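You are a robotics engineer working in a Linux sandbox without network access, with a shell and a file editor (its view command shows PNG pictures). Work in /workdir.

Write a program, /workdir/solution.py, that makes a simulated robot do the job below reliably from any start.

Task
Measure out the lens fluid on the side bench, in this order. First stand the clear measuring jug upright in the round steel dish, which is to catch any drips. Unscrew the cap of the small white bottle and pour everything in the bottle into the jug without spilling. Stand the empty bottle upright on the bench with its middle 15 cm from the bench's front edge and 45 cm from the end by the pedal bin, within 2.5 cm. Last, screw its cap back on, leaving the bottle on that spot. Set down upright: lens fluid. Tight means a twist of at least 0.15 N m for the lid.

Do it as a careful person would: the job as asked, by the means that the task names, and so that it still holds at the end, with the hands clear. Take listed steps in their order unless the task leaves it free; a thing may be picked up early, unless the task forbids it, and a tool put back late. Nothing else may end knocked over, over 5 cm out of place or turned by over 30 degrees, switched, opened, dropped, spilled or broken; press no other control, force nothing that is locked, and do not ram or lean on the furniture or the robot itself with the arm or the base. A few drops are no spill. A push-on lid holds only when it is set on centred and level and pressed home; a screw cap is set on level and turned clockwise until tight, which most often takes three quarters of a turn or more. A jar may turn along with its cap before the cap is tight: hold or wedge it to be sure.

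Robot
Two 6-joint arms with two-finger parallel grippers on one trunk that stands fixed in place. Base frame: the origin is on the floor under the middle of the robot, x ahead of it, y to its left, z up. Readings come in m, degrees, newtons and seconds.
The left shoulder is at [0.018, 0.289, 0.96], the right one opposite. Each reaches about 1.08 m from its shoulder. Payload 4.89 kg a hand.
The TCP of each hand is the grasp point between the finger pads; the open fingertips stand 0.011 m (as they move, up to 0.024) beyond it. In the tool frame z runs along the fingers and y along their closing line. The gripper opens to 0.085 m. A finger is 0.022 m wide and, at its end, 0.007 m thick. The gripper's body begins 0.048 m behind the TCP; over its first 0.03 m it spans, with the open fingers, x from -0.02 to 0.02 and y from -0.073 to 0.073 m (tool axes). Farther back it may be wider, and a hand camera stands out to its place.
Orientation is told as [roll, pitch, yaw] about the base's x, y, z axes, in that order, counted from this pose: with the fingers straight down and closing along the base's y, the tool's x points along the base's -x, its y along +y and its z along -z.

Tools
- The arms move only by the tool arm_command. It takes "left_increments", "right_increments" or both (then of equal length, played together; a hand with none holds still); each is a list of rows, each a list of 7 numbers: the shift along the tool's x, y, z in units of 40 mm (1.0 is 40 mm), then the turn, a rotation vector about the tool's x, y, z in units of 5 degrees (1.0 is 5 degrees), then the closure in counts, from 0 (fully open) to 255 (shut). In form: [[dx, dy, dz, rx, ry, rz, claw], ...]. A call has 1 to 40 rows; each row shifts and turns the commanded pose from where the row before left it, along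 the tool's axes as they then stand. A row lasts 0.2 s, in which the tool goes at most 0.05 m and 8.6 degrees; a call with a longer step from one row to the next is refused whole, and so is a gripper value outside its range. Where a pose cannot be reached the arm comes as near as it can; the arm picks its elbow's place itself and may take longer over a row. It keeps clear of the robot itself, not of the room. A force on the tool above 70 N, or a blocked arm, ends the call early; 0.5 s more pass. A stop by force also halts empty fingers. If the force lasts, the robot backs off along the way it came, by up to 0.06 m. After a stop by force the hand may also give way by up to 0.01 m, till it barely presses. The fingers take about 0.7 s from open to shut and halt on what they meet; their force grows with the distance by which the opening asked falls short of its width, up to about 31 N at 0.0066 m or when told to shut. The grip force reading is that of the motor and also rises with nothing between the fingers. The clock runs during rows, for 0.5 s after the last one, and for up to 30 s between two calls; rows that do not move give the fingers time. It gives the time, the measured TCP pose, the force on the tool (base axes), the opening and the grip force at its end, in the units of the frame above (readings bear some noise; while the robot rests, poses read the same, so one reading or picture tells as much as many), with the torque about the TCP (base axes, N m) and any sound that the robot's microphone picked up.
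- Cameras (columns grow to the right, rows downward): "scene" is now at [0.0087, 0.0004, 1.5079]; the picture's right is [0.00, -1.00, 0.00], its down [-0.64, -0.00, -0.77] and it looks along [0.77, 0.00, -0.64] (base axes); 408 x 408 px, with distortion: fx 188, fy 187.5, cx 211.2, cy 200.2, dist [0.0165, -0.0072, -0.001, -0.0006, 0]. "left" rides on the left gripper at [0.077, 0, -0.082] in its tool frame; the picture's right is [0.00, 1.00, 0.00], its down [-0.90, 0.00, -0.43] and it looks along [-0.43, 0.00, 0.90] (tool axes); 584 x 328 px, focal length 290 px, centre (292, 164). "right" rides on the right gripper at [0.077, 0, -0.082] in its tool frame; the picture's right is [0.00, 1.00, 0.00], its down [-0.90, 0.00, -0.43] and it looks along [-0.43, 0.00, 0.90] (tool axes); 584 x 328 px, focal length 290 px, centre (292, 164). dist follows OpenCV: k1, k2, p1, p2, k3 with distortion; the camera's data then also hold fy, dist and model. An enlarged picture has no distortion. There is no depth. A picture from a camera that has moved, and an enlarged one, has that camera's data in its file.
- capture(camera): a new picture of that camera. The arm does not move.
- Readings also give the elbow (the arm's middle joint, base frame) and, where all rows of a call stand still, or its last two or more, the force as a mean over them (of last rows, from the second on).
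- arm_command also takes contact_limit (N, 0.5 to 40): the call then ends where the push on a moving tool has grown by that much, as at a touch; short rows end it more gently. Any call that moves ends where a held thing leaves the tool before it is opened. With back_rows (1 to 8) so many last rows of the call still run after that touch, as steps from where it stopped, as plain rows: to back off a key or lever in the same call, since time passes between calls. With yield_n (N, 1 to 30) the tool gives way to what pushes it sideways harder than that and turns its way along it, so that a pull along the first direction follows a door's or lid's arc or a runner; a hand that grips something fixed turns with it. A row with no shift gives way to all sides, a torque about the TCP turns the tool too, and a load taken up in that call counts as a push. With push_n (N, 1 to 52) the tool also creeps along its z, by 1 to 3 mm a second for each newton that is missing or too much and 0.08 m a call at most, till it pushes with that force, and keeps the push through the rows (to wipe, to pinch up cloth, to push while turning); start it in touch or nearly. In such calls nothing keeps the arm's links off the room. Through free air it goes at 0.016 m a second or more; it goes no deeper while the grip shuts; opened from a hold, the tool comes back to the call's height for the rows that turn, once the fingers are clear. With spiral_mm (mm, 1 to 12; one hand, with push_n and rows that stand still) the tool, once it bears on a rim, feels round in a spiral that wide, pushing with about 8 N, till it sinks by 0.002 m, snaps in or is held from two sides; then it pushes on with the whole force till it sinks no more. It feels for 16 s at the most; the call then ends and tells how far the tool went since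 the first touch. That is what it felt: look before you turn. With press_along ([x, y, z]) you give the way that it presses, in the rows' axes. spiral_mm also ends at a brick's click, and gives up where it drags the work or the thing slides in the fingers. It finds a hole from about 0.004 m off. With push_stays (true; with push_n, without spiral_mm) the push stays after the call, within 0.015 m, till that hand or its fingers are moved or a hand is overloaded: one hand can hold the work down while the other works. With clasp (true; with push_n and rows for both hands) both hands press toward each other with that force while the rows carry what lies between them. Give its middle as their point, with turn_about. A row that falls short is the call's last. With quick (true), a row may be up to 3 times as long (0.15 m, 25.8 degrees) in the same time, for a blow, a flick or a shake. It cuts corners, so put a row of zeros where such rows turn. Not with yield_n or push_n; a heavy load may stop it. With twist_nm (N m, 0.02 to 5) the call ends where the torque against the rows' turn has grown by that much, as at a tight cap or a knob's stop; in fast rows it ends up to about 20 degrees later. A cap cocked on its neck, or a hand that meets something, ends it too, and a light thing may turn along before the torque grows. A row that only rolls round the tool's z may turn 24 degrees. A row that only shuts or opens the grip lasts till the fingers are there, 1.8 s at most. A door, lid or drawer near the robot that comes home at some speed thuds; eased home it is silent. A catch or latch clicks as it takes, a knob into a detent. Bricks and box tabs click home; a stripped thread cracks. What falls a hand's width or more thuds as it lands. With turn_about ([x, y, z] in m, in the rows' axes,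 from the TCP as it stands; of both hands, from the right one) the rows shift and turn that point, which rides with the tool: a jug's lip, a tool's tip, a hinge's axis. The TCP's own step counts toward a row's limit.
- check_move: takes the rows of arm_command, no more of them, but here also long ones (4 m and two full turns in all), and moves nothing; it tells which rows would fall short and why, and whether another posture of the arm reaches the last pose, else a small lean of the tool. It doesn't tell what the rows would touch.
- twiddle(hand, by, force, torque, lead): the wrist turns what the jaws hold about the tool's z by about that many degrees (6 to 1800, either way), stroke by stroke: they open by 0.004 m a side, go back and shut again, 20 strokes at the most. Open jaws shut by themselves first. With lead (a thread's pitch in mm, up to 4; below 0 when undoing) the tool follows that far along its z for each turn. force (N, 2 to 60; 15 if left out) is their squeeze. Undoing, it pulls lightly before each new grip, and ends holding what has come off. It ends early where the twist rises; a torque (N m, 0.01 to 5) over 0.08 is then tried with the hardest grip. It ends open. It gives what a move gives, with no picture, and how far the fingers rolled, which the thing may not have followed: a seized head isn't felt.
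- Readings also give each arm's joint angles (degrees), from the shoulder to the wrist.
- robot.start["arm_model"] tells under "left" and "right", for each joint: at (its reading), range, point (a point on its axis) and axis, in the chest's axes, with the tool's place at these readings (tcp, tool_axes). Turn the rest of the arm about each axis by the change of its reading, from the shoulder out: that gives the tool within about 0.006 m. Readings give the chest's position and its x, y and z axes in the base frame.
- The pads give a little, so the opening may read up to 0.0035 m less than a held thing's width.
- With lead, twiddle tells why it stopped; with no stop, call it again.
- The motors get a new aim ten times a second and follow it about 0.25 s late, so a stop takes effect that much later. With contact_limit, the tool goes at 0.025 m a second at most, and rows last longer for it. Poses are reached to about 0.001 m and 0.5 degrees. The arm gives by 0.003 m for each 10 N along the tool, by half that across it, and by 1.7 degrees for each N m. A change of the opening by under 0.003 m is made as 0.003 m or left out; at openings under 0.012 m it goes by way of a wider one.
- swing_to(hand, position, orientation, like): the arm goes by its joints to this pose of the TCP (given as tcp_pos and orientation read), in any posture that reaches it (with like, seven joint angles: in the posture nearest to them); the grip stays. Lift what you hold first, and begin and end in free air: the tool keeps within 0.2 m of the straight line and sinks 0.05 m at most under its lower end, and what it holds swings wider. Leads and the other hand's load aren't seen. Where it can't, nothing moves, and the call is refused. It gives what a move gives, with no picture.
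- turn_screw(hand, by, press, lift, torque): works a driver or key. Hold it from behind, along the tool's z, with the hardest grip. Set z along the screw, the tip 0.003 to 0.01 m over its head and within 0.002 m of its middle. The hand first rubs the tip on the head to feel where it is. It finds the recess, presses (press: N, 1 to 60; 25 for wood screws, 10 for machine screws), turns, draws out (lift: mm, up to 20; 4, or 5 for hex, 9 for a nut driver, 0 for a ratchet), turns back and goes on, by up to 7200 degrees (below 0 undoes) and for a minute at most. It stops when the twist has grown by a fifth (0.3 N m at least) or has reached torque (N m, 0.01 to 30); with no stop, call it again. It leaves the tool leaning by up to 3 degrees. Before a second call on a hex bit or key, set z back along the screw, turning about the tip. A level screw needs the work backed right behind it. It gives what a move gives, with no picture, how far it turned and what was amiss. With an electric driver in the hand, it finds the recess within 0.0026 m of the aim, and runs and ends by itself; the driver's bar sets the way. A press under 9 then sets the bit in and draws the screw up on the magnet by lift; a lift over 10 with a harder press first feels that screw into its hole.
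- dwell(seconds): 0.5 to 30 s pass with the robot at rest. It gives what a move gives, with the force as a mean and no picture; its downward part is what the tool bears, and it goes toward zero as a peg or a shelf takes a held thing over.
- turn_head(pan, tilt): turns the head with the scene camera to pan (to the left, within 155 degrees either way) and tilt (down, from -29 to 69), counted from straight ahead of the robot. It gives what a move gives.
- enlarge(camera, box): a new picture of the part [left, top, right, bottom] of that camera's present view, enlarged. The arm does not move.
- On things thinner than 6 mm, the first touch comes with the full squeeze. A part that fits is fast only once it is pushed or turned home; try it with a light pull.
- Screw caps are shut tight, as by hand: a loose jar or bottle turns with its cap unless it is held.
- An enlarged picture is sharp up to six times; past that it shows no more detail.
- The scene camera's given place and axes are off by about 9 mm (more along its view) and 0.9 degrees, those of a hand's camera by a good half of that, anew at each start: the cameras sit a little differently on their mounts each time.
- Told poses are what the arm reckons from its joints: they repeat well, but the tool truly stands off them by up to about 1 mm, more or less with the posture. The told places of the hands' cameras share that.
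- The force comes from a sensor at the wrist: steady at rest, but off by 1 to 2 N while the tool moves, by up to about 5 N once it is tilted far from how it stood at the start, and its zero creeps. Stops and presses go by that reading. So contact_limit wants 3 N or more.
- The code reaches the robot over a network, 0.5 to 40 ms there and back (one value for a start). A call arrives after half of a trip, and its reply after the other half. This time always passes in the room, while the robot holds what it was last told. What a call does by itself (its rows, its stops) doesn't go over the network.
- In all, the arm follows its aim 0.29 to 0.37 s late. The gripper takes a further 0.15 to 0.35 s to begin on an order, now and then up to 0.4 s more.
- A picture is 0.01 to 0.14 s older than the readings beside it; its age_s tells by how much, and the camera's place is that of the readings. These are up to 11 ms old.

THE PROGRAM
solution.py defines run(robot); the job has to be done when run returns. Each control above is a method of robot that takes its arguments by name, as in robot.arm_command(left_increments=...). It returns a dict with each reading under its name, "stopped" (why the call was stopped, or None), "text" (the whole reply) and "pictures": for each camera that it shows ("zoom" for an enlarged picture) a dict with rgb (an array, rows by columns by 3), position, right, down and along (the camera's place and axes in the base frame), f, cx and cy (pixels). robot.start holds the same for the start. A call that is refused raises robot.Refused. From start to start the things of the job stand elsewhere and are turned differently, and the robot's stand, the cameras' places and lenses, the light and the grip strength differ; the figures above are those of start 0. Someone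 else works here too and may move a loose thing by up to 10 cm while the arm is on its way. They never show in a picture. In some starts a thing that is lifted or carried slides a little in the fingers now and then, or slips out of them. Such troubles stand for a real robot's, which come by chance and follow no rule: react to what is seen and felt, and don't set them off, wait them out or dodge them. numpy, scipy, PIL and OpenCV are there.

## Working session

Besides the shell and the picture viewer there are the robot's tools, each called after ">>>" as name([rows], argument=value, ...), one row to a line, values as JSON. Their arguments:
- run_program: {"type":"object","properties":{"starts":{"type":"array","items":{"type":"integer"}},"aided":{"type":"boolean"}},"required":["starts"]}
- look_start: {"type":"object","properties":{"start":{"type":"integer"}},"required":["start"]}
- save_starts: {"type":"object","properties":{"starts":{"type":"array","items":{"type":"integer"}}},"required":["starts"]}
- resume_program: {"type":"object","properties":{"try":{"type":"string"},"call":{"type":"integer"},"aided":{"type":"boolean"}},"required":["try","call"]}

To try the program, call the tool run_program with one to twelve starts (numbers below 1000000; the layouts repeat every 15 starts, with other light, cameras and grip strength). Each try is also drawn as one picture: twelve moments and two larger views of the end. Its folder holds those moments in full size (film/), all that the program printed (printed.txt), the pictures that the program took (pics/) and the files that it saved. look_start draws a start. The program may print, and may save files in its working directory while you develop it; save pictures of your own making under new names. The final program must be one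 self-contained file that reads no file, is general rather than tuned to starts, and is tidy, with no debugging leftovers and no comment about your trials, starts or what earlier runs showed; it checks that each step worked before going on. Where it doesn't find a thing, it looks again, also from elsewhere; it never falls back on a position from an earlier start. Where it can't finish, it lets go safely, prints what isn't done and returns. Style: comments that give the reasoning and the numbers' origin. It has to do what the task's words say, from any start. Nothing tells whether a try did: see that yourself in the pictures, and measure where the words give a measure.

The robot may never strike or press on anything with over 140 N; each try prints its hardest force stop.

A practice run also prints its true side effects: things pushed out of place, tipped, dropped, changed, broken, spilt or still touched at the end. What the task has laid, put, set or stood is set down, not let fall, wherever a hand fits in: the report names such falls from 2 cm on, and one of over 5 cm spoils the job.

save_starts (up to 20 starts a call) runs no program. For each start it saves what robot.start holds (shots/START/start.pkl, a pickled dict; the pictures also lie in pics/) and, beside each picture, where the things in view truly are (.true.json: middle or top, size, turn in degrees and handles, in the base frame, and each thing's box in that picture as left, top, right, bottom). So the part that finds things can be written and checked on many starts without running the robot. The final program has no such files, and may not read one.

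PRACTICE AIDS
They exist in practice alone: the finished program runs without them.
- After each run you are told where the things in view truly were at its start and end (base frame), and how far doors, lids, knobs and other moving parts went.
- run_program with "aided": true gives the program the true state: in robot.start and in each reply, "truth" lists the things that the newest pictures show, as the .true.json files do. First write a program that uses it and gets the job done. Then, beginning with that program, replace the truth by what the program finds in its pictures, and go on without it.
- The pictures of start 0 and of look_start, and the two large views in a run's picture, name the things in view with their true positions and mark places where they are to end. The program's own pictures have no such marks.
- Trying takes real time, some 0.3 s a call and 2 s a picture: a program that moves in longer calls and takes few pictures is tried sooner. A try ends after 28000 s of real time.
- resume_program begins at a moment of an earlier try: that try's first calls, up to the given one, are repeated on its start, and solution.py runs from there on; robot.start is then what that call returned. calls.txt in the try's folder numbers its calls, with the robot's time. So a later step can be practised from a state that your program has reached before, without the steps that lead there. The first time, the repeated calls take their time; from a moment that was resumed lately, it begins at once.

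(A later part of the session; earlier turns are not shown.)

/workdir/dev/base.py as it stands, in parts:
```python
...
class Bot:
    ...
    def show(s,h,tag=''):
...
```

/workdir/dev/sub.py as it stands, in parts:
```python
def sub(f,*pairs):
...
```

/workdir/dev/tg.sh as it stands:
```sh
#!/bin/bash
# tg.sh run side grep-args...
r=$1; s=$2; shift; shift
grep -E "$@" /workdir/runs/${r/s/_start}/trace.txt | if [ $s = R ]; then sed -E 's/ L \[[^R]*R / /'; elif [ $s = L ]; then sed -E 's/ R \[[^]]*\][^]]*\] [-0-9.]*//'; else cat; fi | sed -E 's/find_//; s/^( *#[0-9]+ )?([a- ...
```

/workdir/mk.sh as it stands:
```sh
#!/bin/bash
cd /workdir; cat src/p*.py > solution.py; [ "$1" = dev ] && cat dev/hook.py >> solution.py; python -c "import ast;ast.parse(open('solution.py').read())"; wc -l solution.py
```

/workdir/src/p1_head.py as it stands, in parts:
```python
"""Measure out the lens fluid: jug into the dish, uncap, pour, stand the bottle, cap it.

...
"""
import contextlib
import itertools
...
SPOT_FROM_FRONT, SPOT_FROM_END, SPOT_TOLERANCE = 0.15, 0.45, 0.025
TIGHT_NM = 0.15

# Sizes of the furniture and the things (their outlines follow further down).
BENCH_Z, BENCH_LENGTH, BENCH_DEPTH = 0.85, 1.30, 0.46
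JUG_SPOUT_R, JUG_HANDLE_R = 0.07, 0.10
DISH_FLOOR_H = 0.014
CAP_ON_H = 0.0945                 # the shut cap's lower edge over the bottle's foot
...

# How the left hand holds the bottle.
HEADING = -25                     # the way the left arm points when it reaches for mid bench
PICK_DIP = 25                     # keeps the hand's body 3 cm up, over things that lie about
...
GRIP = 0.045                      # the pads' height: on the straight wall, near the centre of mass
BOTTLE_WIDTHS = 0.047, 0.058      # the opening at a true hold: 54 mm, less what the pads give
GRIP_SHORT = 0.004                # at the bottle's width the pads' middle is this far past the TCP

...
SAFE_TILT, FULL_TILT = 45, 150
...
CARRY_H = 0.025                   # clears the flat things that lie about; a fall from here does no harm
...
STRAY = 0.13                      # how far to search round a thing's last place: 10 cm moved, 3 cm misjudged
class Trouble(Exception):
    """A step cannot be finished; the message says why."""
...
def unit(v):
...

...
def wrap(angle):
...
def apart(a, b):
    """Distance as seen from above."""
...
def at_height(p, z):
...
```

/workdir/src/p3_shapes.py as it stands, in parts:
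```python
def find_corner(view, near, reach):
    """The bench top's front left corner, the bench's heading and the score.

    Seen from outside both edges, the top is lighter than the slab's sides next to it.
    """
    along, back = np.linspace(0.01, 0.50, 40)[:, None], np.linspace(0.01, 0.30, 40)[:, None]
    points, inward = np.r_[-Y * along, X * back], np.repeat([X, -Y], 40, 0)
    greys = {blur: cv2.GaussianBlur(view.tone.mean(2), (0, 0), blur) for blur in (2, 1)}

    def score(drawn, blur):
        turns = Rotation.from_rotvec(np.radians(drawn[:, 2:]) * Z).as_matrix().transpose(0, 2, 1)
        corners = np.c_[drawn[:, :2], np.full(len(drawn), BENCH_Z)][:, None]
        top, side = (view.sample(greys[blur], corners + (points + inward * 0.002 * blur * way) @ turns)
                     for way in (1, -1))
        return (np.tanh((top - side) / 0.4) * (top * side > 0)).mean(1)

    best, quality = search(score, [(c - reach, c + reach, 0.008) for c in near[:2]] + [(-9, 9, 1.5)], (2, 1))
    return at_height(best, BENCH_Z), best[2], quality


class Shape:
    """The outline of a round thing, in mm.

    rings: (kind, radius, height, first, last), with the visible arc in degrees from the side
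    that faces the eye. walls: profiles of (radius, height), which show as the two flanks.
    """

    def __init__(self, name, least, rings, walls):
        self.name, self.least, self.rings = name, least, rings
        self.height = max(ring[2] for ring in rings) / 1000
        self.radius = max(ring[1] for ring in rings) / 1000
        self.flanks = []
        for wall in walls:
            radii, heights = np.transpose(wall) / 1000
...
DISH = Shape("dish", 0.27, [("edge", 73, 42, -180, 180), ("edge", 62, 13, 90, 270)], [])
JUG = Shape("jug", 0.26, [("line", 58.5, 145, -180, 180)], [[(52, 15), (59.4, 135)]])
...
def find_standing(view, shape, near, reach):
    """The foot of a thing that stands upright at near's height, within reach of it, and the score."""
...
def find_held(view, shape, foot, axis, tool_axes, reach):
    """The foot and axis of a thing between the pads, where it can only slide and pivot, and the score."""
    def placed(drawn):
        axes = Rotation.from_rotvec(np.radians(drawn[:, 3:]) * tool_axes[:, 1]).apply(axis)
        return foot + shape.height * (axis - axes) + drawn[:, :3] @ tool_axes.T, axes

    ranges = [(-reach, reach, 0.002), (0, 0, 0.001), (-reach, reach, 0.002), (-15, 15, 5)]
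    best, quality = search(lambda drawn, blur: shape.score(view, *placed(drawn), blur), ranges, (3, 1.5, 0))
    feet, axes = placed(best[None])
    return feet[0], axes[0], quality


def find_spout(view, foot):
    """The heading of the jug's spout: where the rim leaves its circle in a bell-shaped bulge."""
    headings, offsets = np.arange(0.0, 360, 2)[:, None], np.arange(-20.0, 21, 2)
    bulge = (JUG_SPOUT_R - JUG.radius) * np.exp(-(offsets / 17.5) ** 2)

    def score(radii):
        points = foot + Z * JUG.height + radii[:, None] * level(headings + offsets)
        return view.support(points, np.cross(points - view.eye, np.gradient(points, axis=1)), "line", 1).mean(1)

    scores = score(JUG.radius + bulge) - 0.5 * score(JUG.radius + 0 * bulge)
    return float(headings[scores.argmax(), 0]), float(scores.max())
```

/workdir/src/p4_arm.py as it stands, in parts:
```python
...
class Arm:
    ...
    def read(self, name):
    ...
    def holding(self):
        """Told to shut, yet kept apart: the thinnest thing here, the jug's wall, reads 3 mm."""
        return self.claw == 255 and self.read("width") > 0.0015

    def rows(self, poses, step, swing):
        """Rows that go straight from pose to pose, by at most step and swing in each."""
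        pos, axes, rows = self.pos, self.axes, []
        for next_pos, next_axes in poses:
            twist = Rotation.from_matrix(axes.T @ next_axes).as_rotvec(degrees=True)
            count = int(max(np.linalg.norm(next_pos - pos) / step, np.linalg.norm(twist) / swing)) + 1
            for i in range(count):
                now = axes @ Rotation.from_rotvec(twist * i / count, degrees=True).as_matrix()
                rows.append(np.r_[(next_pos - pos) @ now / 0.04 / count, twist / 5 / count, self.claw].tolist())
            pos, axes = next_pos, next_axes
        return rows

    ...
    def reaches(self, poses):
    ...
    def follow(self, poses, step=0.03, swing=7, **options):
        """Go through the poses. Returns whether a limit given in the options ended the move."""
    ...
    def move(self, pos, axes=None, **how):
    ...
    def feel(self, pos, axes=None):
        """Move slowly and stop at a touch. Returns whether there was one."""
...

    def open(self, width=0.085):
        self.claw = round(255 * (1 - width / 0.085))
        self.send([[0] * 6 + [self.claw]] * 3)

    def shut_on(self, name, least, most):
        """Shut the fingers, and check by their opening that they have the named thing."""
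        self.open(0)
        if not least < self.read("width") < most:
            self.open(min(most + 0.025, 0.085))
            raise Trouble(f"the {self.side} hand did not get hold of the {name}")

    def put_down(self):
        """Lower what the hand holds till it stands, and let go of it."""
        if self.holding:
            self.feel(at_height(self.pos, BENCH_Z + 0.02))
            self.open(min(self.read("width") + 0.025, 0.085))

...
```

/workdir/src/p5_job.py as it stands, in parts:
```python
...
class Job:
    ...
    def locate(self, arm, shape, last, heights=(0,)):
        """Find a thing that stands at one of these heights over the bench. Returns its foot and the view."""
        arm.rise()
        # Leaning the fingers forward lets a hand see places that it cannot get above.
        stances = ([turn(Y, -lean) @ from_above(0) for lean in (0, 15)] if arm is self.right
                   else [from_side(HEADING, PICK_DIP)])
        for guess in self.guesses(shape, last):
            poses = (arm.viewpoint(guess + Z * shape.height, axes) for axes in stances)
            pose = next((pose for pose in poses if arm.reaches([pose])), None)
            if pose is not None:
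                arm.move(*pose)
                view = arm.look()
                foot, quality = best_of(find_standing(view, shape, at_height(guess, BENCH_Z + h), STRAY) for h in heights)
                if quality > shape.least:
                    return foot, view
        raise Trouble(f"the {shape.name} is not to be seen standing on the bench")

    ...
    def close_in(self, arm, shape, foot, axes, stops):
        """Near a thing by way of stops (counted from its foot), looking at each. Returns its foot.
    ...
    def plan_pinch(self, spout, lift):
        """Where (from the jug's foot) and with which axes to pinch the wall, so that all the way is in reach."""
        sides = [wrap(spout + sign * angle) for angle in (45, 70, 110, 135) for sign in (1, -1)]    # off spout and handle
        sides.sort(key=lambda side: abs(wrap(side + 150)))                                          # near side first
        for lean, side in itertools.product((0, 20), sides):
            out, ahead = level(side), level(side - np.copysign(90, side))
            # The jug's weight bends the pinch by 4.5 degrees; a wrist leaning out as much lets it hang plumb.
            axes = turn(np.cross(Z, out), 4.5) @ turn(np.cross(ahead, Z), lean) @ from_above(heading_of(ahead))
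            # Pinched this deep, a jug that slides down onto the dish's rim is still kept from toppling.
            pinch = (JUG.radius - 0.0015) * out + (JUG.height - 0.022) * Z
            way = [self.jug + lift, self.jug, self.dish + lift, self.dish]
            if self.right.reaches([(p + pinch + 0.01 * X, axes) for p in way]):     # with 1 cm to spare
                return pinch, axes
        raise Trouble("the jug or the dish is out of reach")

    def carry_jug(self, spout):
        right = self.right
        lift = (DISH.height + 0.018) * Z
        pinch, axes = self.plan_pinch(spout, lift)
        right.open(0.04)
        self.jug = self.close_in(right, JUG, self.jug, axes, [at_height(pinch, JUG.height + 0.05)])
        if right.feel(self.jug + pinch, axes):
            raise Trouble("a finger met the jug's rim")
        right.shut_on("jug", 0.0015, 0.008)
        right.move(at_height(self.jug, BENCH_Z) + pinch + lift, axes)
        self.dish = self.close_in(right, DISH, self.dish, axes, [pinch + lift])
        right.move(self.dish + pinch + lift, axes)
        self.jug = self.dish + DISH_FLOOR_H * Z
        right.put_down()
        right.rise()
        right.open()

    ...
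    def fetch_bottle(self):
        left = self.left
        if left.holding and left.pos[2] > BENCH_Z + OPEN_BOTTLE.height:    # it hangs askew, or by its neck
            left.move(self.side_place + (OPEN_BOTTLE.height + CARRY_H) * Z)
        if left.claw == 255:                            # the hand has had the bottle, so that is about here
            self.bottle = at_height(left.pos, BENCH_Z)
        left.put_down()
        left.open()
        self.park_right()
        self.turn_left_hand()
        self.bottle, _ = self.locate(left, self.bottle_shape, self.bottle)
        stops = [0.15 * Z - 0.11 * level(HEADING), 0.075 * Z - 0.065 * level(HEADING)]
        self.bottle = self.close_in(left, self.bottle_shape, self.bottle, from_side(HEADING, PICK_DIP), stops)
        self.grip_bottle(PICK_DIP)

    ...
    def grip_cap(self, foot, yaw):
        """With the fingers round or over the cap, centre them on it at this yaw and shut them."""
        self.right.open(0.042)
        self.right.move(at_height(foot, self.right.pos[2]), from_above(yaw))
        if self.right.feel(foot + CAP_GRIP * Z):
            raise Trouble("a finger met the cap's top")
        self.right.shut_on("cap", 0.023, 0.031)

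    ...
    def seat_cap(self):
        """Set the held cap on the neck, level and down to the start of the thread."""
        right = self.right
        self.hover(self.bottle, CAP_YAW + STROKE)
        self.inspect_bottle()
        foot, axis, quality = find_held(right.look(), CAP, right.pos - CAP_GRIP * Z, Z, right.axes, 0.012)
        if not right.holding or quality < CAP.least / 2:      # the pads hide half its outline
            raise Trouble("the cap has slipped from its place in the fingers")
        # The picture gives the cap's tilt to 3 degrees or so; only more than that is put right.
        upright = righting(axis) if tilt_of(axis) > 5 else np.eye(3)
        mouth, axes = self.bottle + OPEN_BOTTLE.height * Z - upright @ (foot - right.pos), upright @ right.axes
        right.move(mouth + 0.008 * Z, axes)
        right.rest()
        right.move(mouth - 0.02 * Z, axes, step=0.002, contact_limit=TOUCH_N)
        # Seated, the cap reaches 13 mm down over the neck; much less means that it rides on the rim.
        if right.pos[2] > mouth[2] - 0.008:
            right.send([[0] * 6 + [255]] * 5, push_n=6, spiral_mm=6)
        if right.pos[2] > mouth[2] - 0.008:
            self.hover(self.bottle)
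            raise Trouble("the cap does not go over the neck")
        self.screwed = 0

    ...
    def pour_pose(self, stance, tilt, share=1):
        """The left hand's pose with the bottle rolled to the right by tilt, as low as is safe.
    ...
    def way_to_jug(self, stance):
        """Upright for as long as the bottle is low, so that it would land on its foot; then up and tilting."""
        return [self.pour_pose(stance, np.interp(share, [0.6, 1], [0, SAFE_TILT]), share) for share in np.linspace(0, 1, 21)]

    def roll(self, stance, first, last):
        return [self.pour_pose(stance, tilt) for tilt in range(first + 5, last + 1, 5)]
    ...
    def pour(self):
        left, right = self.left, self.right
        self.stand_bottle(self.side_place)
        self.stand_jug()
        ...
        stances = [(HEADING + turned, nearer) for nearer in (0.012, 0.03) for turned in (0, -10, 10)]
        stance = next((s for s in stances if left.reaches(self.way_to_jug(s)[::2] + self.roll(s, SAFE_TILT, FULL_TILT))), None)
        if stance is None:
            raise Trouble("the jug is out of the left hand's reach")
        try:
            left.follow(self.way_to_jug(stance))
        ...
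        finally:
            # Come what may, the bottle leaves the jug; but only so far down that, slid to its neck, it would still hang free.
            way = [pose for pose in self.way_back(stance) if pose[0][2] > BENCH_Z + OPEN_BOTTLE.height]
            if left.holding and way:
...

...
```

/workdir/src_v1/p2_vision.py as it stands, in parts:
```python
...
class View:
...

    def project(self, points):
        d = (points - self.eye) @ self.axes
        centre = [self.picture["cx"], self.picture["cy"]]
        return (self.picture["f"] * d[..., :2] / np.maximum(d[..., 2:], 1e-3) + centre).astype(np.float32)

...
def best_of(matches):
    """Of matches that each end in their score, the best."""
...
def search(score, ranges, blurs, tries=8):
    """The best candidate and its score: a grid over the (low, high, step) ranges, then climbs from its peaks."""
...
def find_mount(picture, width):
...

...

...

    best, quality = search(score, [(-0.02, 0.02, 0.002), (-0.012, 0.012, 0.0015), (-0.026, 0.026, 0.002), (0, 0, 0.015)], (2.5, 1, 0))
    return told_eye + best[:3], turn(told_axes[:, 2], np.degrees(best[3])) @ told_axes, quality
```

```bash
cd /workdir && cat dev/sub.py; sed -n '/def plan_pinch/,/def carry_jug/p' dev/solution_019.py; awk 'length>120{print FILENAME": "FNR": "length}' src/*.py; cat dev/hook.py
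```

```text
def sub(f,*pairs):
    f='/workdir/src/'+f; s=open(f).read()
    for p in pairs:
        assert s.count(p[0])==1,(f,p[0],s.count(p[0]))
        if len(p)==2: s=s.replace(*p)
        else:
            a=s.index(p[0]); b=s.index(p[1],a) if p[1] else len(s); s=s[:a]+p[2]+s[b:]
    open(f,'w').write(s)
    def plan_pinch(self, spout, lift):
        """Where (from the jug's foot) and with which axes to pinch the wall, so that all the way is in reach."""
        sides = [wrap(spout + sign * angle) for angle in (45, 70, 110, 135) for sign in (1, -1)]    # off spout and handle
        sides.sort(key=lambda side: abs(wrap(side + 150)))                                          # near side first
        for lean, side in itertools.product((0, 20), sides):
            out, ahead = level(side), level(side - np.copysign(90, side))
            # The jug's weight bends the pinch by 4.5 degrees; a wrist leaning out as much lets it hang plumb.
            axes = turn(np.cross(Z, out), 4.5) @ turn(np.cross(ahead, Z), lean) @ from_above(heading_of(ahead))
            pinch = (JUG.radius - 0.001) * out + (JUG.height - 0.01) * Z
            way = [self.jug + lift, self.jug, self.dish + lift, self.dish]
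            if self.right.reaches([(p + pinch + 0.01 * X, axes) for p in way]):     # with 1 cm to spare
                return pinch, axes
        raise Trouble("the jug or the dish is out of reach")

    def carry_jug(self, spout):
src/p2_vision.py: 118: 134
src/p5_job.py: 92: 122
src/p5_job.py: 140: 122
src/p5_job.py: 420: 125
src/p5_job.py: 449: 127
src/p5_job.py: 461: 126


# ================= dev hook =================
import pickle, sys as _sys, time as _time
_N={'measuring jug':'jug','steel parts dish':'dish','lens fluid bottle':'bottle','lid':'cap'}
_LOG=[]; _S={}
def _who():
    f=_sys._getframe(2); o=[]
    while f:
        if f.f_code.co_name in Job.__dict__ and f.f_code.co_name!='__init__': o.append(f.f_code.co_name)
        f=f.f_back
    return '/'.join(o[::-1][-3:])
class _Spy:
    def __init__(s,r): s.r=r; s.start=r.start; s.Refused=r.Refused; s.T={}; s.age={}; s.t=0; s.f=open('trace.txt','w'); s.note('start',r.start,''); s.last=r.start
    def note(s,n,l,who):
        o=''; s.t=l.get('time',s.t)
        for t in l.get('truth') or []:
            if t['name']=='side bench': s.T['bench']=t
            if t['name'] not in _N: continue
            k=_N[t['name']]; old=s.T.get('o'+k); s.T[k]=t; s.age[k]=s.t
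            if not old or (np.linalg.norm(np.subtract(old['centre'],t['centre']))>0.0015 or abs(old.get('tilt',0)-t.get('tilt',0))>1): s.T['o'+k]=t; o+=' | %s %s y%s t%s'%(k,t['centre'],t.get('yaw'),t.get('tilt'))
        if 'time' in l:
            s.last=l
            extra=[x for x in l['text'].split('\n') if 'sound' in x or 'hear' in x]
            print(who,n[:5],l['time'],'L',l['left_tcp_pos'],l['left_width'],l['left_force'],'R',l['right_tcp_pos'],l['right_orientation'][2],l['right_width'],l['right_force'],l['right_moment'][2],o,(l['stopped'] or ''),*extra,file=s.f,flush=True)
        elif n=='check_move' and 'short' in l['text']: print(who,l['text'],file=s.f,flush=True)
        elif o: print(who,'pic',o,file=s.f,flush=True)
    def __getattr__(s,n):
        def f(**k):
            l=getattr(s.r,n)(**k); s.note(n,l,_who()); return l
        return f
def _tf(n):
    t=_S['spy'].T.get(n.split()[-1])
    if t is None: return None
    p=np.array(t['centre'])-Z*t['size'][2]/2
    return p-0.013*level(t['yaw']) if n=='jug' else p
def _wrap(fn):
    def g(view,*a):
        r=fn(view,*a); spy=_S['spy']; n=fn.__name__; name=a[0].name if isinstance(a[0],Shape) else ''; err=None; more=''
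        if n=='find_corner' and 'bench' in spy.T: err=r[0]-(np.array(spy.T['bench']['top'])+[-.23,.65,0]); more='hd %.2f'%r[1]
        elif n=='find_standing' and _tf(name) is not None: err=r[0]-_tf(name)
        elif n=='find_held':
            more='tilt %.1f'%tilt_of(r[1]); t=spy.T.get(name.split()[-1])
            if t: err=r[0]+r[1]*t['size'][2]/2-t['centre']; more+='/%s'%t['tilt']
        elif n=='find_spout': more='spout %.0f'%r[0]+(' err %.0f'%wrap(r[0]-180-spy.T['jug']['yaw']) if 'jug' in spy.T else '')
        print('   #%d'%len(_LOG),_who(),n,name,'q %.2f'%r[-1],np.round(r[0],4),'err',None if err is None else (err*1000).round(1),more,file=spy.f,flush=True)
        _LOG.append(dict(fn=n,who=_who(),pic=view.picture,eye=view.eye,axes=view.axes,name=name,args=a[1:] if name else a,res=r,err=err,T=dict(spy.T),age={k:spy.t-v for k,v in spy.age.items()},t=spy.t,state={k:v for k,v in spy.last.items() if k not in('pictures','text','arm_model','truth')}))
        return r
    return g
find_corner,find_standing,find_held,find_spout=map(_wrap,(find_corner,find_standing,find_held,find_spout))
_run=run
def run(robot):
    _S['spy']=_Spy(robot); _LOG.clear()
    try: _run(_S['spy'])
    finally: pickle.dump(_LOG,open('log.pkl','wb'))
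```

```bash
cd /workdir && cp -r src src_v2 && cd dev && python - <<'EOF'
from sub import sub
sub('p1_head.py',
('"""Measure out the lens fluid','import contextlib','''"""Measure out the lens fluid: jug into the dish, uncap, pour, stand the bottle on its spot, cap it.

The right hand works from above: it carries the jug by its wall, and turns the cap, which lies on
the bench during the pour. The left hand holds the bottle from the side and pours by rolling it.
Things are found by laying their known outlines over the edges in a picture, first with the scene
camera and then, closely, with the camera of the hand at work. Whatever is carried goes slowly and
as low as its way allows, so that it lands on its foot if it slips, and can be picked up again.

Lengths are in m, angles in degrees, forces in N; places are in the base frame.
"""
'''),
('# Sizes of the furniture and the things (their outlines follow further down).','# Measured sizes of the bench and the things (their outlines follow further down).'),
('JUG_SPOUT_R, JUG_HANDLE_R = 0.07, 0.10\n','JUG_SPOUT_R, JUG_HANDLE_R = 0.07, 0.10    # from the jug\'s axis, on opposite sides\n'),
)
sub('p2_vision.py',
('''    best, quality = search(score, [(-0.02, 0.02, 0.002), (-0.012, 0.012, 0.0015), (-0.026, 0.026, 0.002), (0, 0, 0.015)], (2.5, 1, 0))
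''','''    # The shift along the tool's x, y and z, each to several times its usual error, and the roll in radians.
    ranges = [(-0.02, 0.02, 0.002), (-0.012, 0.012, 0.0015), (-0.026, 0.026, 0.002), (0, 0, 0.015)]
    best, quality = search(score, ranges, (2.5, 1, 0))
'''),
('''    def project(self, points):
''','''    def project(self, points):
        """The pixels (column, row) at which points show."""
'''),
)
sub('p3_shapes.py',
('''    """The outline of a round thing, in mm.

''','''    """The measured outline of a round thing, in mm.

    least: the score that counts as seeing it; this lies between the thing's own and that of clutter.
'''),
('''    that faces the eye. walls: profiles''','''    that faces the eye.
    walls: profiles'''),
('''    along, back = np.linspace''','''    # The stretches of the two edges that a hand's camera takes in: 0.5 m of the front, 0.3 m of the end.
    along, back = np.linspace'''),
('''        return (np.tanh((top - side) / 0.4)''','''        # A step of half as much light again counts nearly in full; a point outside the picture doesn't count.
        return (np.tanh((top - side) / 0.4)'''),
('''    ranges = [(-reach, reach, 0.002), (0, 0, 0.001), (-reach, reach, 0.002), (-15, 15, 5)]
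''','''    # The shift along the tool's x, y and z, and the pivot about the closing line.
    ranges = [(-reach, reach, 0.002), (0, 0, 0.001), (-reach, reach, 0.002), (-15, 15, 5)]
'''),
('''where the rim leaves its circle in a bell-shaped bulge."""''','''where the rim leaves its circle in a bell-shaped bulge, 35 degrees wide."""'''),
)
sub('p5_job.py',
('''                foot, quality = best_of(find_standing(view, shape, at_height(guess, BENCH_Z + h), STRAY) for h in heights)
''','''                foot, quality = best_of(find_standing(view, shape, at_height(guess, BENCH_Z + height), STRAY)
                                        for height in heights)
'''),
('        sides = [wrap(spout + sign','        for lean, side in','''        # At least 45 degrees from spout and handle; the side that faces the right shoulder first.
        sides = [wrap(spout + sign * angle) for angle in (45, 70, 110, 135) for sign in (1, -1)]
        sides.sort(key=lambda side: abs(wrap(side + 150)))
'''),
('            # Pinched this deep','            way = [self.jug + lift','''            # On the middle of the wall, and so deep that the pads lie on it with their whole length.
            pinch = (JUG.radius - 0.001) * out + (JUG.height - 0.01) * Z
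'''),
('    def carry_jug(self, spout):','        self.dish = self.close_in','''    def carry_jug(self, spout):
        """Pinch the jug's wall, carry the jug over the dish's rim and lower it till it stands."""
        right = self.right
        lift = (DISH.height + 0.02) * Z
        pinch, axes = self.plan_pinch(spout, lift)
        right.open(0.04)
        self.jug = self.close_in(right, JUG, self.jug, axes, [pinch + lift])
        if right.feel(self.jug + pinch, axes):
            raise Trouble("a finger met the jug's rim")
        right.shut_on("jug", *WALL_WIDTHS)
        # The jug stays low up to 2 cm from the dish, and is lifted only to cross the rim.
        self.jug = at_height(self.jug, BENCH_Z)
        gap = DISH.radius + JUG.radius + 0.02
        if apart(self.jug, self.dish) > gap:
            way = self.jug, self.dish + gap * unit(self.jug - self.dish)
            right.follow([(p + pinch + CARRY_H * Z, axes) for p in way])
            self.jug = way[-1]
        right.move(self.jug + pinch + lift, axes)
'''),
('''        return [self.pour_pose(stance, np.interp(share, [0.6, 1], [0, SAFE_TILT]), share) for share in np.linspace(0, 1, 21)]
''','''        return [self.pour_pose(stance, np.interp(share, [0.6, 1], [0, SAFE_TILT]), share)
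                for share in np.linspace(0, 1, 21)]
'''),
('''        stance = next((s for s in stances if left.reaches(self.way_to_jug(s)[::2] + self.roll(s, SAFE_TILT, FULL_TILT))), None)
''','''        stance = next((s for s in stances
                       if left.reaches(self.way_to_jug(s)[::2] + self.roll(s, SAFE_TILT, FULL_TILT))), None)
'''),
('''            # Come what may, the bottle leaves the jug; but only so far down that, slid to its neck, it would still hang free.
''','''            # Come what may, the bottle leaves the jug; but only so far down that it would hang free by its neck.
'''),
('right.shut_on("cap", 0.023, 0.031)','right.shut_on("cap", *CAP_WIDTHS)'),
)
sub('p1_head.py',
('''BOTTLE_WIDTHS = 0.047, 0.058      # the opening at a true hold: 54 mm, less what the pads give
''',''),
('''# How the left hand holds the bottle.
''','''# The least and most that the opening reads at a true hold; the pads give by up to 3.5 mm.
WALL_WIDTHS = 0.0015, 0.008       # the jug's curved wall keeps the flat pads about 5 mm apart
BOTTLE_WIDTHS = 0.047, 0.058      # 54 mm across
CAP_WIDTHS = 0.023, 0.031         # 28 mm across

# How the left hand holds the bottle.
'''))
sub('p4_arm.py',
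('''        """Told to shut, yet kept apart: the thinnest thing here, the jug's wall, reads 3 mm."""
        return self.claw == 255 and self.read("width") > 0.0015''','''        """Told to shut, yet kept apart, if only by the thinnest thing here."""
        return self.claw == SHUT and self.read("width") > WALL_WIDTHS[0]'''))
sub('p5_job.py',('if left.claw == 255:                            #','if left.claw == SHUT:                           #'),('[[0] * 6 + [255]] * 5','[[0] * 6 + [SHUT]] * 5'))
sub('p4_arm.py',('''    def open(self, width=0.085):
        self.claw = round(255 * (1 - width / 0.085))''','''    def open(self, width=WIDEST):
        """Set the opening; three still rows give the fingers their time."""
        self.claw = round(SHUT * max(1 - width / WIDEST, 0))'''),
('self.open(min(most + 0.025, 0.085))','self.open(most + 0.025)'),
('self.open(min(self.read("width") + 0.025, 0.085))','self.open(self.read("width") + 0.025)'),
('@ now / 0.04 / count, twist / 5 / count, self.claw].tolist())','@ now / ROW_SHIFT / count, twist / ROW_TURN / count, self.claw].tolist())'))
sub('p1_head.py',('''TIGHT_NM = 0.15
''','''TIGHT_NM = 0.15

# The robot's: the units of a row, the count that shuts a gripper, and its full opening.
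ROW_SHIFT, ROW_TURN, SHUT, WIDEST = 0.04, 5, 255, 0.085
'''))
EOF
cd .. ; awk 'length>120{print FILENAME": "FNR": "length}' src/*.py; ./mk.sh dev
```

```text
src/p4_arm.py: 37: 124
1066 solution.py
```

```bash
cd /workdir/dev && python - <<'EOF'
from sub import sub
sub('p4_arm.py',('''                rows.append(np.r_[(next_pos - pos) @ now / ROW_SHIFT / count, twist / ROW_TURN / count, self.claw].tolist())
''','''                row = np.r_[(next_pos - pos) @ now / ROW_SHIFT, twist / ROW_TURN] / count
                rows.append(row.tolist() + [self.claw])
'''))
EOF
cd ..; ./mk.sh dev
```

```text
1067 solution.py
```

>>> run_program(starts=[11,12,16,17,24,31,2,3], aided=true)

```text
start 11: the program ran to its end; ended at 421 s after 352 calls; force stops 0; side effects: none; picture: runs/022_start11/film.png
truly, at the start (base frame, m): measuring jug middle [0.685, -0.37, 0.922], turned 180.0 degrees; steel parts dish middle [0.663, -0.171, 0.871], turned -82.0 degrees; lens fluid bottle middle [0.648, 0.26, 0.905], turned -22.0 degrees; side bench top [0.82, -0.2, 0.85], turned -180.0 degrees; lid middle [0.648, 0.26, 0.954], turned -22.0 degrees
truly, at the end (base frame, m): measuring jug middle [0.648, -0.171, 0.936], turned 175.0 degrees; steel parts dish middle [0.663, -0.171, 0.871], turned -82.0 degrees; lens fluid bottle middle [0.741, -0.002, 0.905], turned -12.0 degrees; side bench top [0.82, -0.2, 0.85], turned -180.0 degrees; lid middle [0.741, -0.002, 0.954], turned 154.0 degrees; clamp bar middle [0.75, 0.2, 0.858], turned -100.0 degrees; felt wax applicator middle [0.9, 0.02, 0.874], turned -180.0 degrees; wire brush middle [0.76, 0.36, 0.87], turned -172.0 degrees; cover plate middle [0.98, 0.15, 0.854], turned -90.0 degrees
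truly, parts that move: degreaser spray trigger turns from 0 (shut) to 20 (open) degrees: -0 at the start, -0 to -0 on the way, -0 at the end
Done.

start 12: the program ran to its end; ended at 317 s after 300 calls; force stops 0; side effects: lens fluid tipped; spilled 25 ml or g; something was spilt; picture: runs/022_start12/film.png
truly, at the start (base frame, m): measuring jug middle [0.685, -0.37, 0.922], turned 180.0 degrees; steel parts dish middle [0.773, -0.133, 0.871], turned -85.0 degrees; lens fluid bottle middle [0.787, 0.018, 0.905], turned 176.0 degrees; side bench top [0.82, -0.2, 0.85], turned 180.0 degrees
truly, at the end (base frame, m): measuring jug middle [0.759, -0.134, 0.936], turned -179.0 degrees; steel parts dish middle [0.773, -0.133, 0.871], turned -85.0 degrees; lens fluid bottle middle [0.856, 0.059, 0.877], turned 161.0 degrees; side bench top [0.82, -0.2, 0.85], turned 180.0 degrees; lid middle [0.735, 0.004, 0.859], turned 165.0 degrees; sponge middle [0.72, -0.52, 0.866]; bolt middle [0.885, -0.27, 0.859], turned -175.0 degrees; bolt middle [0.915, -0.325, 0.859], turned -158.0 degrees; bolt middle [0.9, -0.38, 0.859], turned 166.0 degrees; degreaser spray trigger middle [0.889, -0.54, 1.03], turned to -0.0 degrees (shut 0.0, open 20.0)
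truly, parts that move: degreaser spray trigger turns from 0 (shut) to 20 (open) degrees: -0 at the start, -0 to -0 on the way, -0 at the end
Trouble (pour the fluid into the jug): stopped in row 40 (left hand): the held thing left the tool; the commanded pose is now the measured one
Trouble (pour the fluid into the jug): the open bottle is not to be seen standing on the bench
Trouble (pour the fluid into the jug): the open bottle is not to be seen standing on the bench
NOT DONE: pour the fluid into the jug; pick the cap up; stand the bottle on its spot; screw the cap on; leave jug and bottle in place, with the hands clear

start 16: the program ran to its end; ended at 422 s after 349 calls; force stops 0; side effects: none; picture: runs/022_start16/film.png
truly, at the start (base frame, m): measuring jug middle [0.735, -0.37, 0.922], turned 180.0 degrees; steel parts dish middle [0.744, -0.158, 0.871], turned 87.0 degrees; lens fluid bottle middle [0.684, 0.101, 0.905], turned -138.0 degrees; side bench top [0.87, -0.2, 0.85], turned 180.0 degrees
truly, at the end (base frame, m): measuring jug middle [0.73, -0.16, 0.936], turned -179.0 degrees; steel parts dish middle [0.744, -0.158, 0.871], turned 87.0 degrees; lens fluid bottle middle [0.792, 0.003, 0.905], turned -132.0 degrees; side bench top [0.87, -0.2, 0.85], turned 180.0 degrees; lid middle [0.792, 0.003, 0.954], turned 33.0 degrees; clamp bar middle [0.8, 0.2, 0.858], turned -100.0 degrees; felt wax applicator middle [0.95, 0.02, 0.874], turned 180.0 degrees; wire brush middle [0.81, 0.36, 0.87], turned -172.0 degrees; cover plate middle [1.03, 0.15, 0.854], turned -90.0 degrees
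truly, parts that move: degreaser spray trigger turns from 0 (shut) to 20 (open) degrees: -0 at the start, -0 to -0 on the way, -0 at the end
Done.

start 17: the program ran to its end; ended at 530 s after 435 calls; force stops 0; side effects: none; picture: runs/022_start17/film.png
truly, at the start (base frame, m): measuring jug middle [0.672, -0.35, 0.922], turned -2.0 degrees; steel parts dish middle [0.881, -0.115, 0.871], turned 74.0 degrees; lens fluid bottle middle [0.846, 0.236, 0.905], turned 128.0 degrees; side bench top [0.82, -0.2, 0.85], turned 180.0 degrees
truly, at the end (base frame, m): measuring jug middle [0.898, -0.117, 0.936], turned 0.0 degrees; steel parts dish middle [0.881, -0.115, 0.871], turned 74.0 degrees; lens fluid bottle middle [0.739, -0.002, 0.905], turned 139.0 degrees; side bench top [0.82, -0.2, 0.85], turned 180.0 degrees; lid middle [0.739, -0.002, 0.954], turned -38.0 degrees; clamp bar middle [0.75, 0.2, 0.858], turned -100.0 degrees; felt wax applicator middle [0.9, 0.02, 0.874], turned 180.0 degrees; wire brush middle [0.76, 0.36, 0.87], turned -172.0 degrees; cover plate middle [0.98, 0.15, 0.854], turned -90.0 degrees
truly, parts that move: degreaser spray trigger turns from 0 (shut) to 20 (open) degrees: -0 at the start, -0 to -0 on the way, -0 at the end
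Trouble (pour the fluid into the jug): stopped in row 28 (left hand): the held thing left the tool; the commanded pose is now the measured one
Done.

start 24: the program ran to its end; ended at 436 s after 349 calls; force stops 0; side effects: none; picture: runs/022_start24/film.png
truly, at the start (base frame, m): measuring jug middle [0.729, -0.378, 0.922], turned 9.0 degrees; steel parts dish middle [0.84, -0.14, 0.871], turned 84.0 degrees; lens fluid bottle middle [0.75, 0.055, 0.905], turned -24.0 degrees; side bench top [0.82, -0.2, 0.85], turned -180.0 degrees
truly, at the end (base frame, m): measuring jug middle [0.857, -0.141, 0.936], turned 6.0 degrees; steel parts dish middle [0.84, -0.14, 0.871], turned 84.0 degrees; lens fluid bottle middle [0.742, -0.001, 0.905], turned -17.0 degrees; side bench top [0.82, -0.2, 0.85], turned -180.0 degrees; lid middle [0.742, -0.001, 0.954], turned 145.0 degrees; clamp bar middle [0.75, 0.2, 0.858], turned -100.0 degrees; felt wax applicator middle [0.9, 0.02, 0.874], turned -180.0 degrees; wire brush middle [0.76, 0.36, 0.87], turned -172.0 degrees
truly, parts that move: degreaser spray trigger turns from 0 (shut) to 20 (open) degrees: -0 at the start, -0 to -0 on the way, -0 at the end
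Done.

start 31: the program ran to its end; ended at 452 s after 376 calls; force stops 0; side effects: none; picture: runs/022_start31/film.png
truly, at the start (base frame, m): measuring jug middle [0.735, -0.37, 0.922], turned 180.0 degrees; steel parts dish middle [0.744, -0.158, 0.871], turned 87.0 degrees; lens fluid bottle middle [0.684, 0.101, 0.905], turned -138.0 degrees; side bench top [0.87, -0.2, 0.85], turned 180.0 degrees
truly, at the end (base frame, m): measuring jug middle [0.73, -0.158, 0.936], turned -178.0 degrees; steel parts dish middle [0.744, -0.158, 0.871], turned 87.0 degrees; lens fluid bottle middle [0.791, 0.003, 0.905], turned -130.0 degrees; side bench top [0.87, -0.2, 0.85], turned 180.0 degrees; lid middle [0.791, 0.003, 0.954], turned 39.0 degrees; clamp bar middle [0.8, 0.2, 0.858], turned -100.0 degrees; felt wax applicator middle [0.95, 0.02, 0.874], turned 180.0 degrees; wire brush middle [0.81, 0.36, 0.87], turned -172.0 degrees
truly, parts that move: degreaser spray trigger turns from 0 (shut) to 20 (open) degrees: -0 at the start, -0 to -0 on the way, -0 at the end
Done.

start 2: the program ran to its end; ended at 437 s after 359 calls; force stops 0; side effects: none; picture: runs/022_start2/film.png
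truly, at the start (base frame, m): measuring jug middle [0.673, -0.35, 0.922], turned -2.0 degrees; steel parts dish middle [0.881, -0.115, 0.871], turned 74.0 degrees; lens fluid bottle middle [0.846, 0.236, 0.905], turned 128.0 degrees; side bench top [0.82, -0.2, 0.85], turned -180.0 degrees
truly, at the end (base frame, m): measuring jug middle [0.899, -0.117, 0.936], turned -3.0 degrees; steel parts dish middle [0.881, -0.115, 0.871], turned 74.0 degrees; lens fluid bottle middle [0.739, 0.003, 0.905], turned 132.0 degrees; side bench top [0.82, -0.2, 0.85], turned -180.0 degrees; lid middle [0.739, 0.003, 0.954], turned -61.0 degrees; clamp bar middle [0.75, 0.2, 0.858], turned -100.0 degrees; felt wax applicator middle [0.9, 0.02, 0.874], turned -180.0 degrees; wire brush middle [0.76, 0.36, 0.87], turned -172.0 degrees
truly, parts that move: degreaser spray trigger turns from 0 (shut) to 20 (open) degrees: -0 at the start, -0 to -0 on the way, -0 at the end
Done.

start 3: the program ran to its end; ended at 432 s after 349 calls; force stops 0; side effects: none; picture: runs/022_start3/film.png
truly, at the start (base frame, m): measuring jug middle [0.71, -0.342, 0.922], turned -10.0 degrees; steel parts dish middle [0.846, -0.144, 0.871], turned 84.0 degrees; lens fluid bottle middle [0.655, 0.014, 0.905], turned -78.0 degrees; side bench top [0.82, -0.2, 0.85], turned -180.0 degrees; lid middle [0.655, 0.014, 0.954], turned -78.0 degrees
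truly, at the end (base frame, m): measuring jug middle [0.863, -0.148, 0.936], turned -12.0 degrees; steel parts dish middle [0.846, -0.144, 0.871], turned 84.0 degrees; lens fluid bottle middle [0.741, 0.006, 0.905], turned -75.0 degrees; side bench top [0.82, -0.2, 0.85], turned -180.0 degrees; lid middle [0.741, 0.006, 0.954], turned 92.0 degrees; clamp bar middle [0.75, 0.2, 0.858], turned -100.0 degrees; felt wax applicator middle [0.9, 0.02, 0.874], turned -180.0 degrees; wire brush middle [0.76, 0.36, 0.87], turned -172.0 degrees; cover plate middle [0.98, 0.15, 0.854], turned -90.0 degrees
truly, parts that move: degreaser spray trigger turns from 0 (shut) to 20 (open) degrees: -0 at the start, -0 to -0 on the way, -0 at the end
Done.
```

```bash
cd /workdir && for r in 022s12 022s17; do echo == $r; W=240 dev/tg.sh $r L -B7 -A5 "left the tool" | head -16; done; for r in 11 16 24 31; do echo == $r;  W=200 dev/tg.sh 022s$r L "carry_bottle.*(held|bottle \[)" | cut -c1-170 | head -30 | grep -c . ; done
```

```text
== 022s12
stand_jug/locate dwell 215.0 L [0.6516, 0.1553, 0.8951] 0.0524 [1.5, 0.6, -5.2]  
   #44 stand_jug/locate standing dish q 0.60 [ 0.7749 -0.1357  0.85  ] err [ 1.9 -2.7  0. ] 
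stand_jug/locate arm_c 216.5 L [0.6515, 0.1553, 0.8951] 0.0524 [1.2, 0.7, -4.7]  
stand_jug/locate dwell 217.6 L [0.6517, 0.1554, 0.8951] 0.0524 [1.5, 0.6, -4.9]  
   #45 stand_jug/locate standing jug q 0.34 [ 0.7797 -0.1377  0.85  ] err [  7.7  -4.  -13.5] 
   #46 stand_jug/locate standing jug q 0.59 [ 0.7731 -0.1346  0.864 ] err [ 1.1 -0.8  0.5] 
pour arm_c 221.3 L [0.6516, 0.1553, 0.8951] 0.0524 [1.8, 0.9, -5.3]  
pour arm_c 229.8 L [0.7576, -0.0268, 1.0758] 0.022 [1.4, 1.5, -5.5]  | bottle [0.846, 0.06, 0.877] y161.0 t93 | cap [0.735, 0.004, 0.859] y165.0 t0 row 40 (left hand): the held thing left the tool
pour dwell 230.8 L [0.7574, -0.0268, 1.076] 0.0 [1.0, 1.6, -5.4]  | bottle [0.848, 0.059, 0.877] y163.0 t90 
stand_bottle/fetch_bottle arm_c 232.9 L [0.7574, -0.0268, 1.076] 0.0853 [1.0, 1.5, -5.9]  | bottle [0.841, 0.061, 0.877] y163.0 t90 
fetch_bottle/park_right pic  | bottle [0.843, 0.061, 0.877] y163.0 t90
fetch_bottle/park_right arm_c 236.0 L [0.7578, -0.027, 1.0757] 0.0853 [1.5, 1.4, -5.7]  | bottle [0.84, 0.062, 0.877] y163.0 t90 
fetch_bottle/locate pic  | bottle [0.844, 0.06, 0.877] y163.0 t90
== 022s17
   #46 stand_jug/locate standing dish q 0.58 [ 0.8835 -0.1156  0.85  ] err [ 2.5 -0.6  0. ] 
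stand_jug/locate right hand would fall short: row 1 (row 1: joint 3 at its end (1 is at the shoulder); short by 0.042 m and 0.0 degrees; no clear posture reaches the last pose from here; it does with the tool turned by [21.0, -21.0, 0.0] de
stand_jug/locate arm_c 228.4 L [0.6575, 0.1506, 0.895] 0.0528 [5.4, -1.1, -0.8]  
stand_jug/locate dwell 229.4 L [0.6576, 0.1507, 0.895] 0.0528 [5.1, -1.5, -0.8]  
   #47 stand_jug/locate standing jug q 0.27 [ 0.8977 -0.1152  0.85  ] err [ 12.7   1.8 -13.5] 
   #48 stand_jug/locate standing jug q 0.64 [ 0.8833 -0.1168  0.864 ] err [-1.7  0.2  0.5] 
pour arm_c 233.1 L [0.6576, 0.1506, 0.895] 0.0528 [5.2, -1.4, -0.9]  
pour arm_c 239.4 L [0.7857, 0.0172, 0.9664] 0.0211 [4.8, -1.1, -1.2]  | bottle [0.781, 0.016, 0.906] y137.0 t3 row 28 (left hand): the held thing left the tool
pour dwell 240.4 L [0.7857, 0.0172, 0.9664] 0.0211 [5.0, -0.9, -1.0]  
stand_bottle/fetch_bottle arm_c 244.3 L [0.6598, 0.1475, 0.9852] 0.0211 [5.7, -1.3, -2.2]  | bottle [0.655, 0.146, 0.925] y137.0 t3 | cap [0.703, 0.035, 0.859] y123.0 t0 
stand_bottle/fetch_bottle arm_c 246.3 L [0.66, 0.1473, 0.9664] 0.0211 [5.2, -1.1, 0.1]  | bottle [0.656, 0.146, 0.906] y137.0 t3 row 7 (left hand): touch
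stand_bottle/fetch_bottle arm_c 248.0 L [0.66, 0.1473, 0.9664] 0.0461 [5.2, -1.1, -1.0]  | bottle [0.654, 0.144, 0.905] y137.0 t0 
stand_bottle/fetch_bottle arm_c 249.8 L [0.66, 0.1473, 0.9664] 0.0852 [5.2, -1.2, -0.7]  
== 11
30
== 16
30
== 24
30
== 31
30
```

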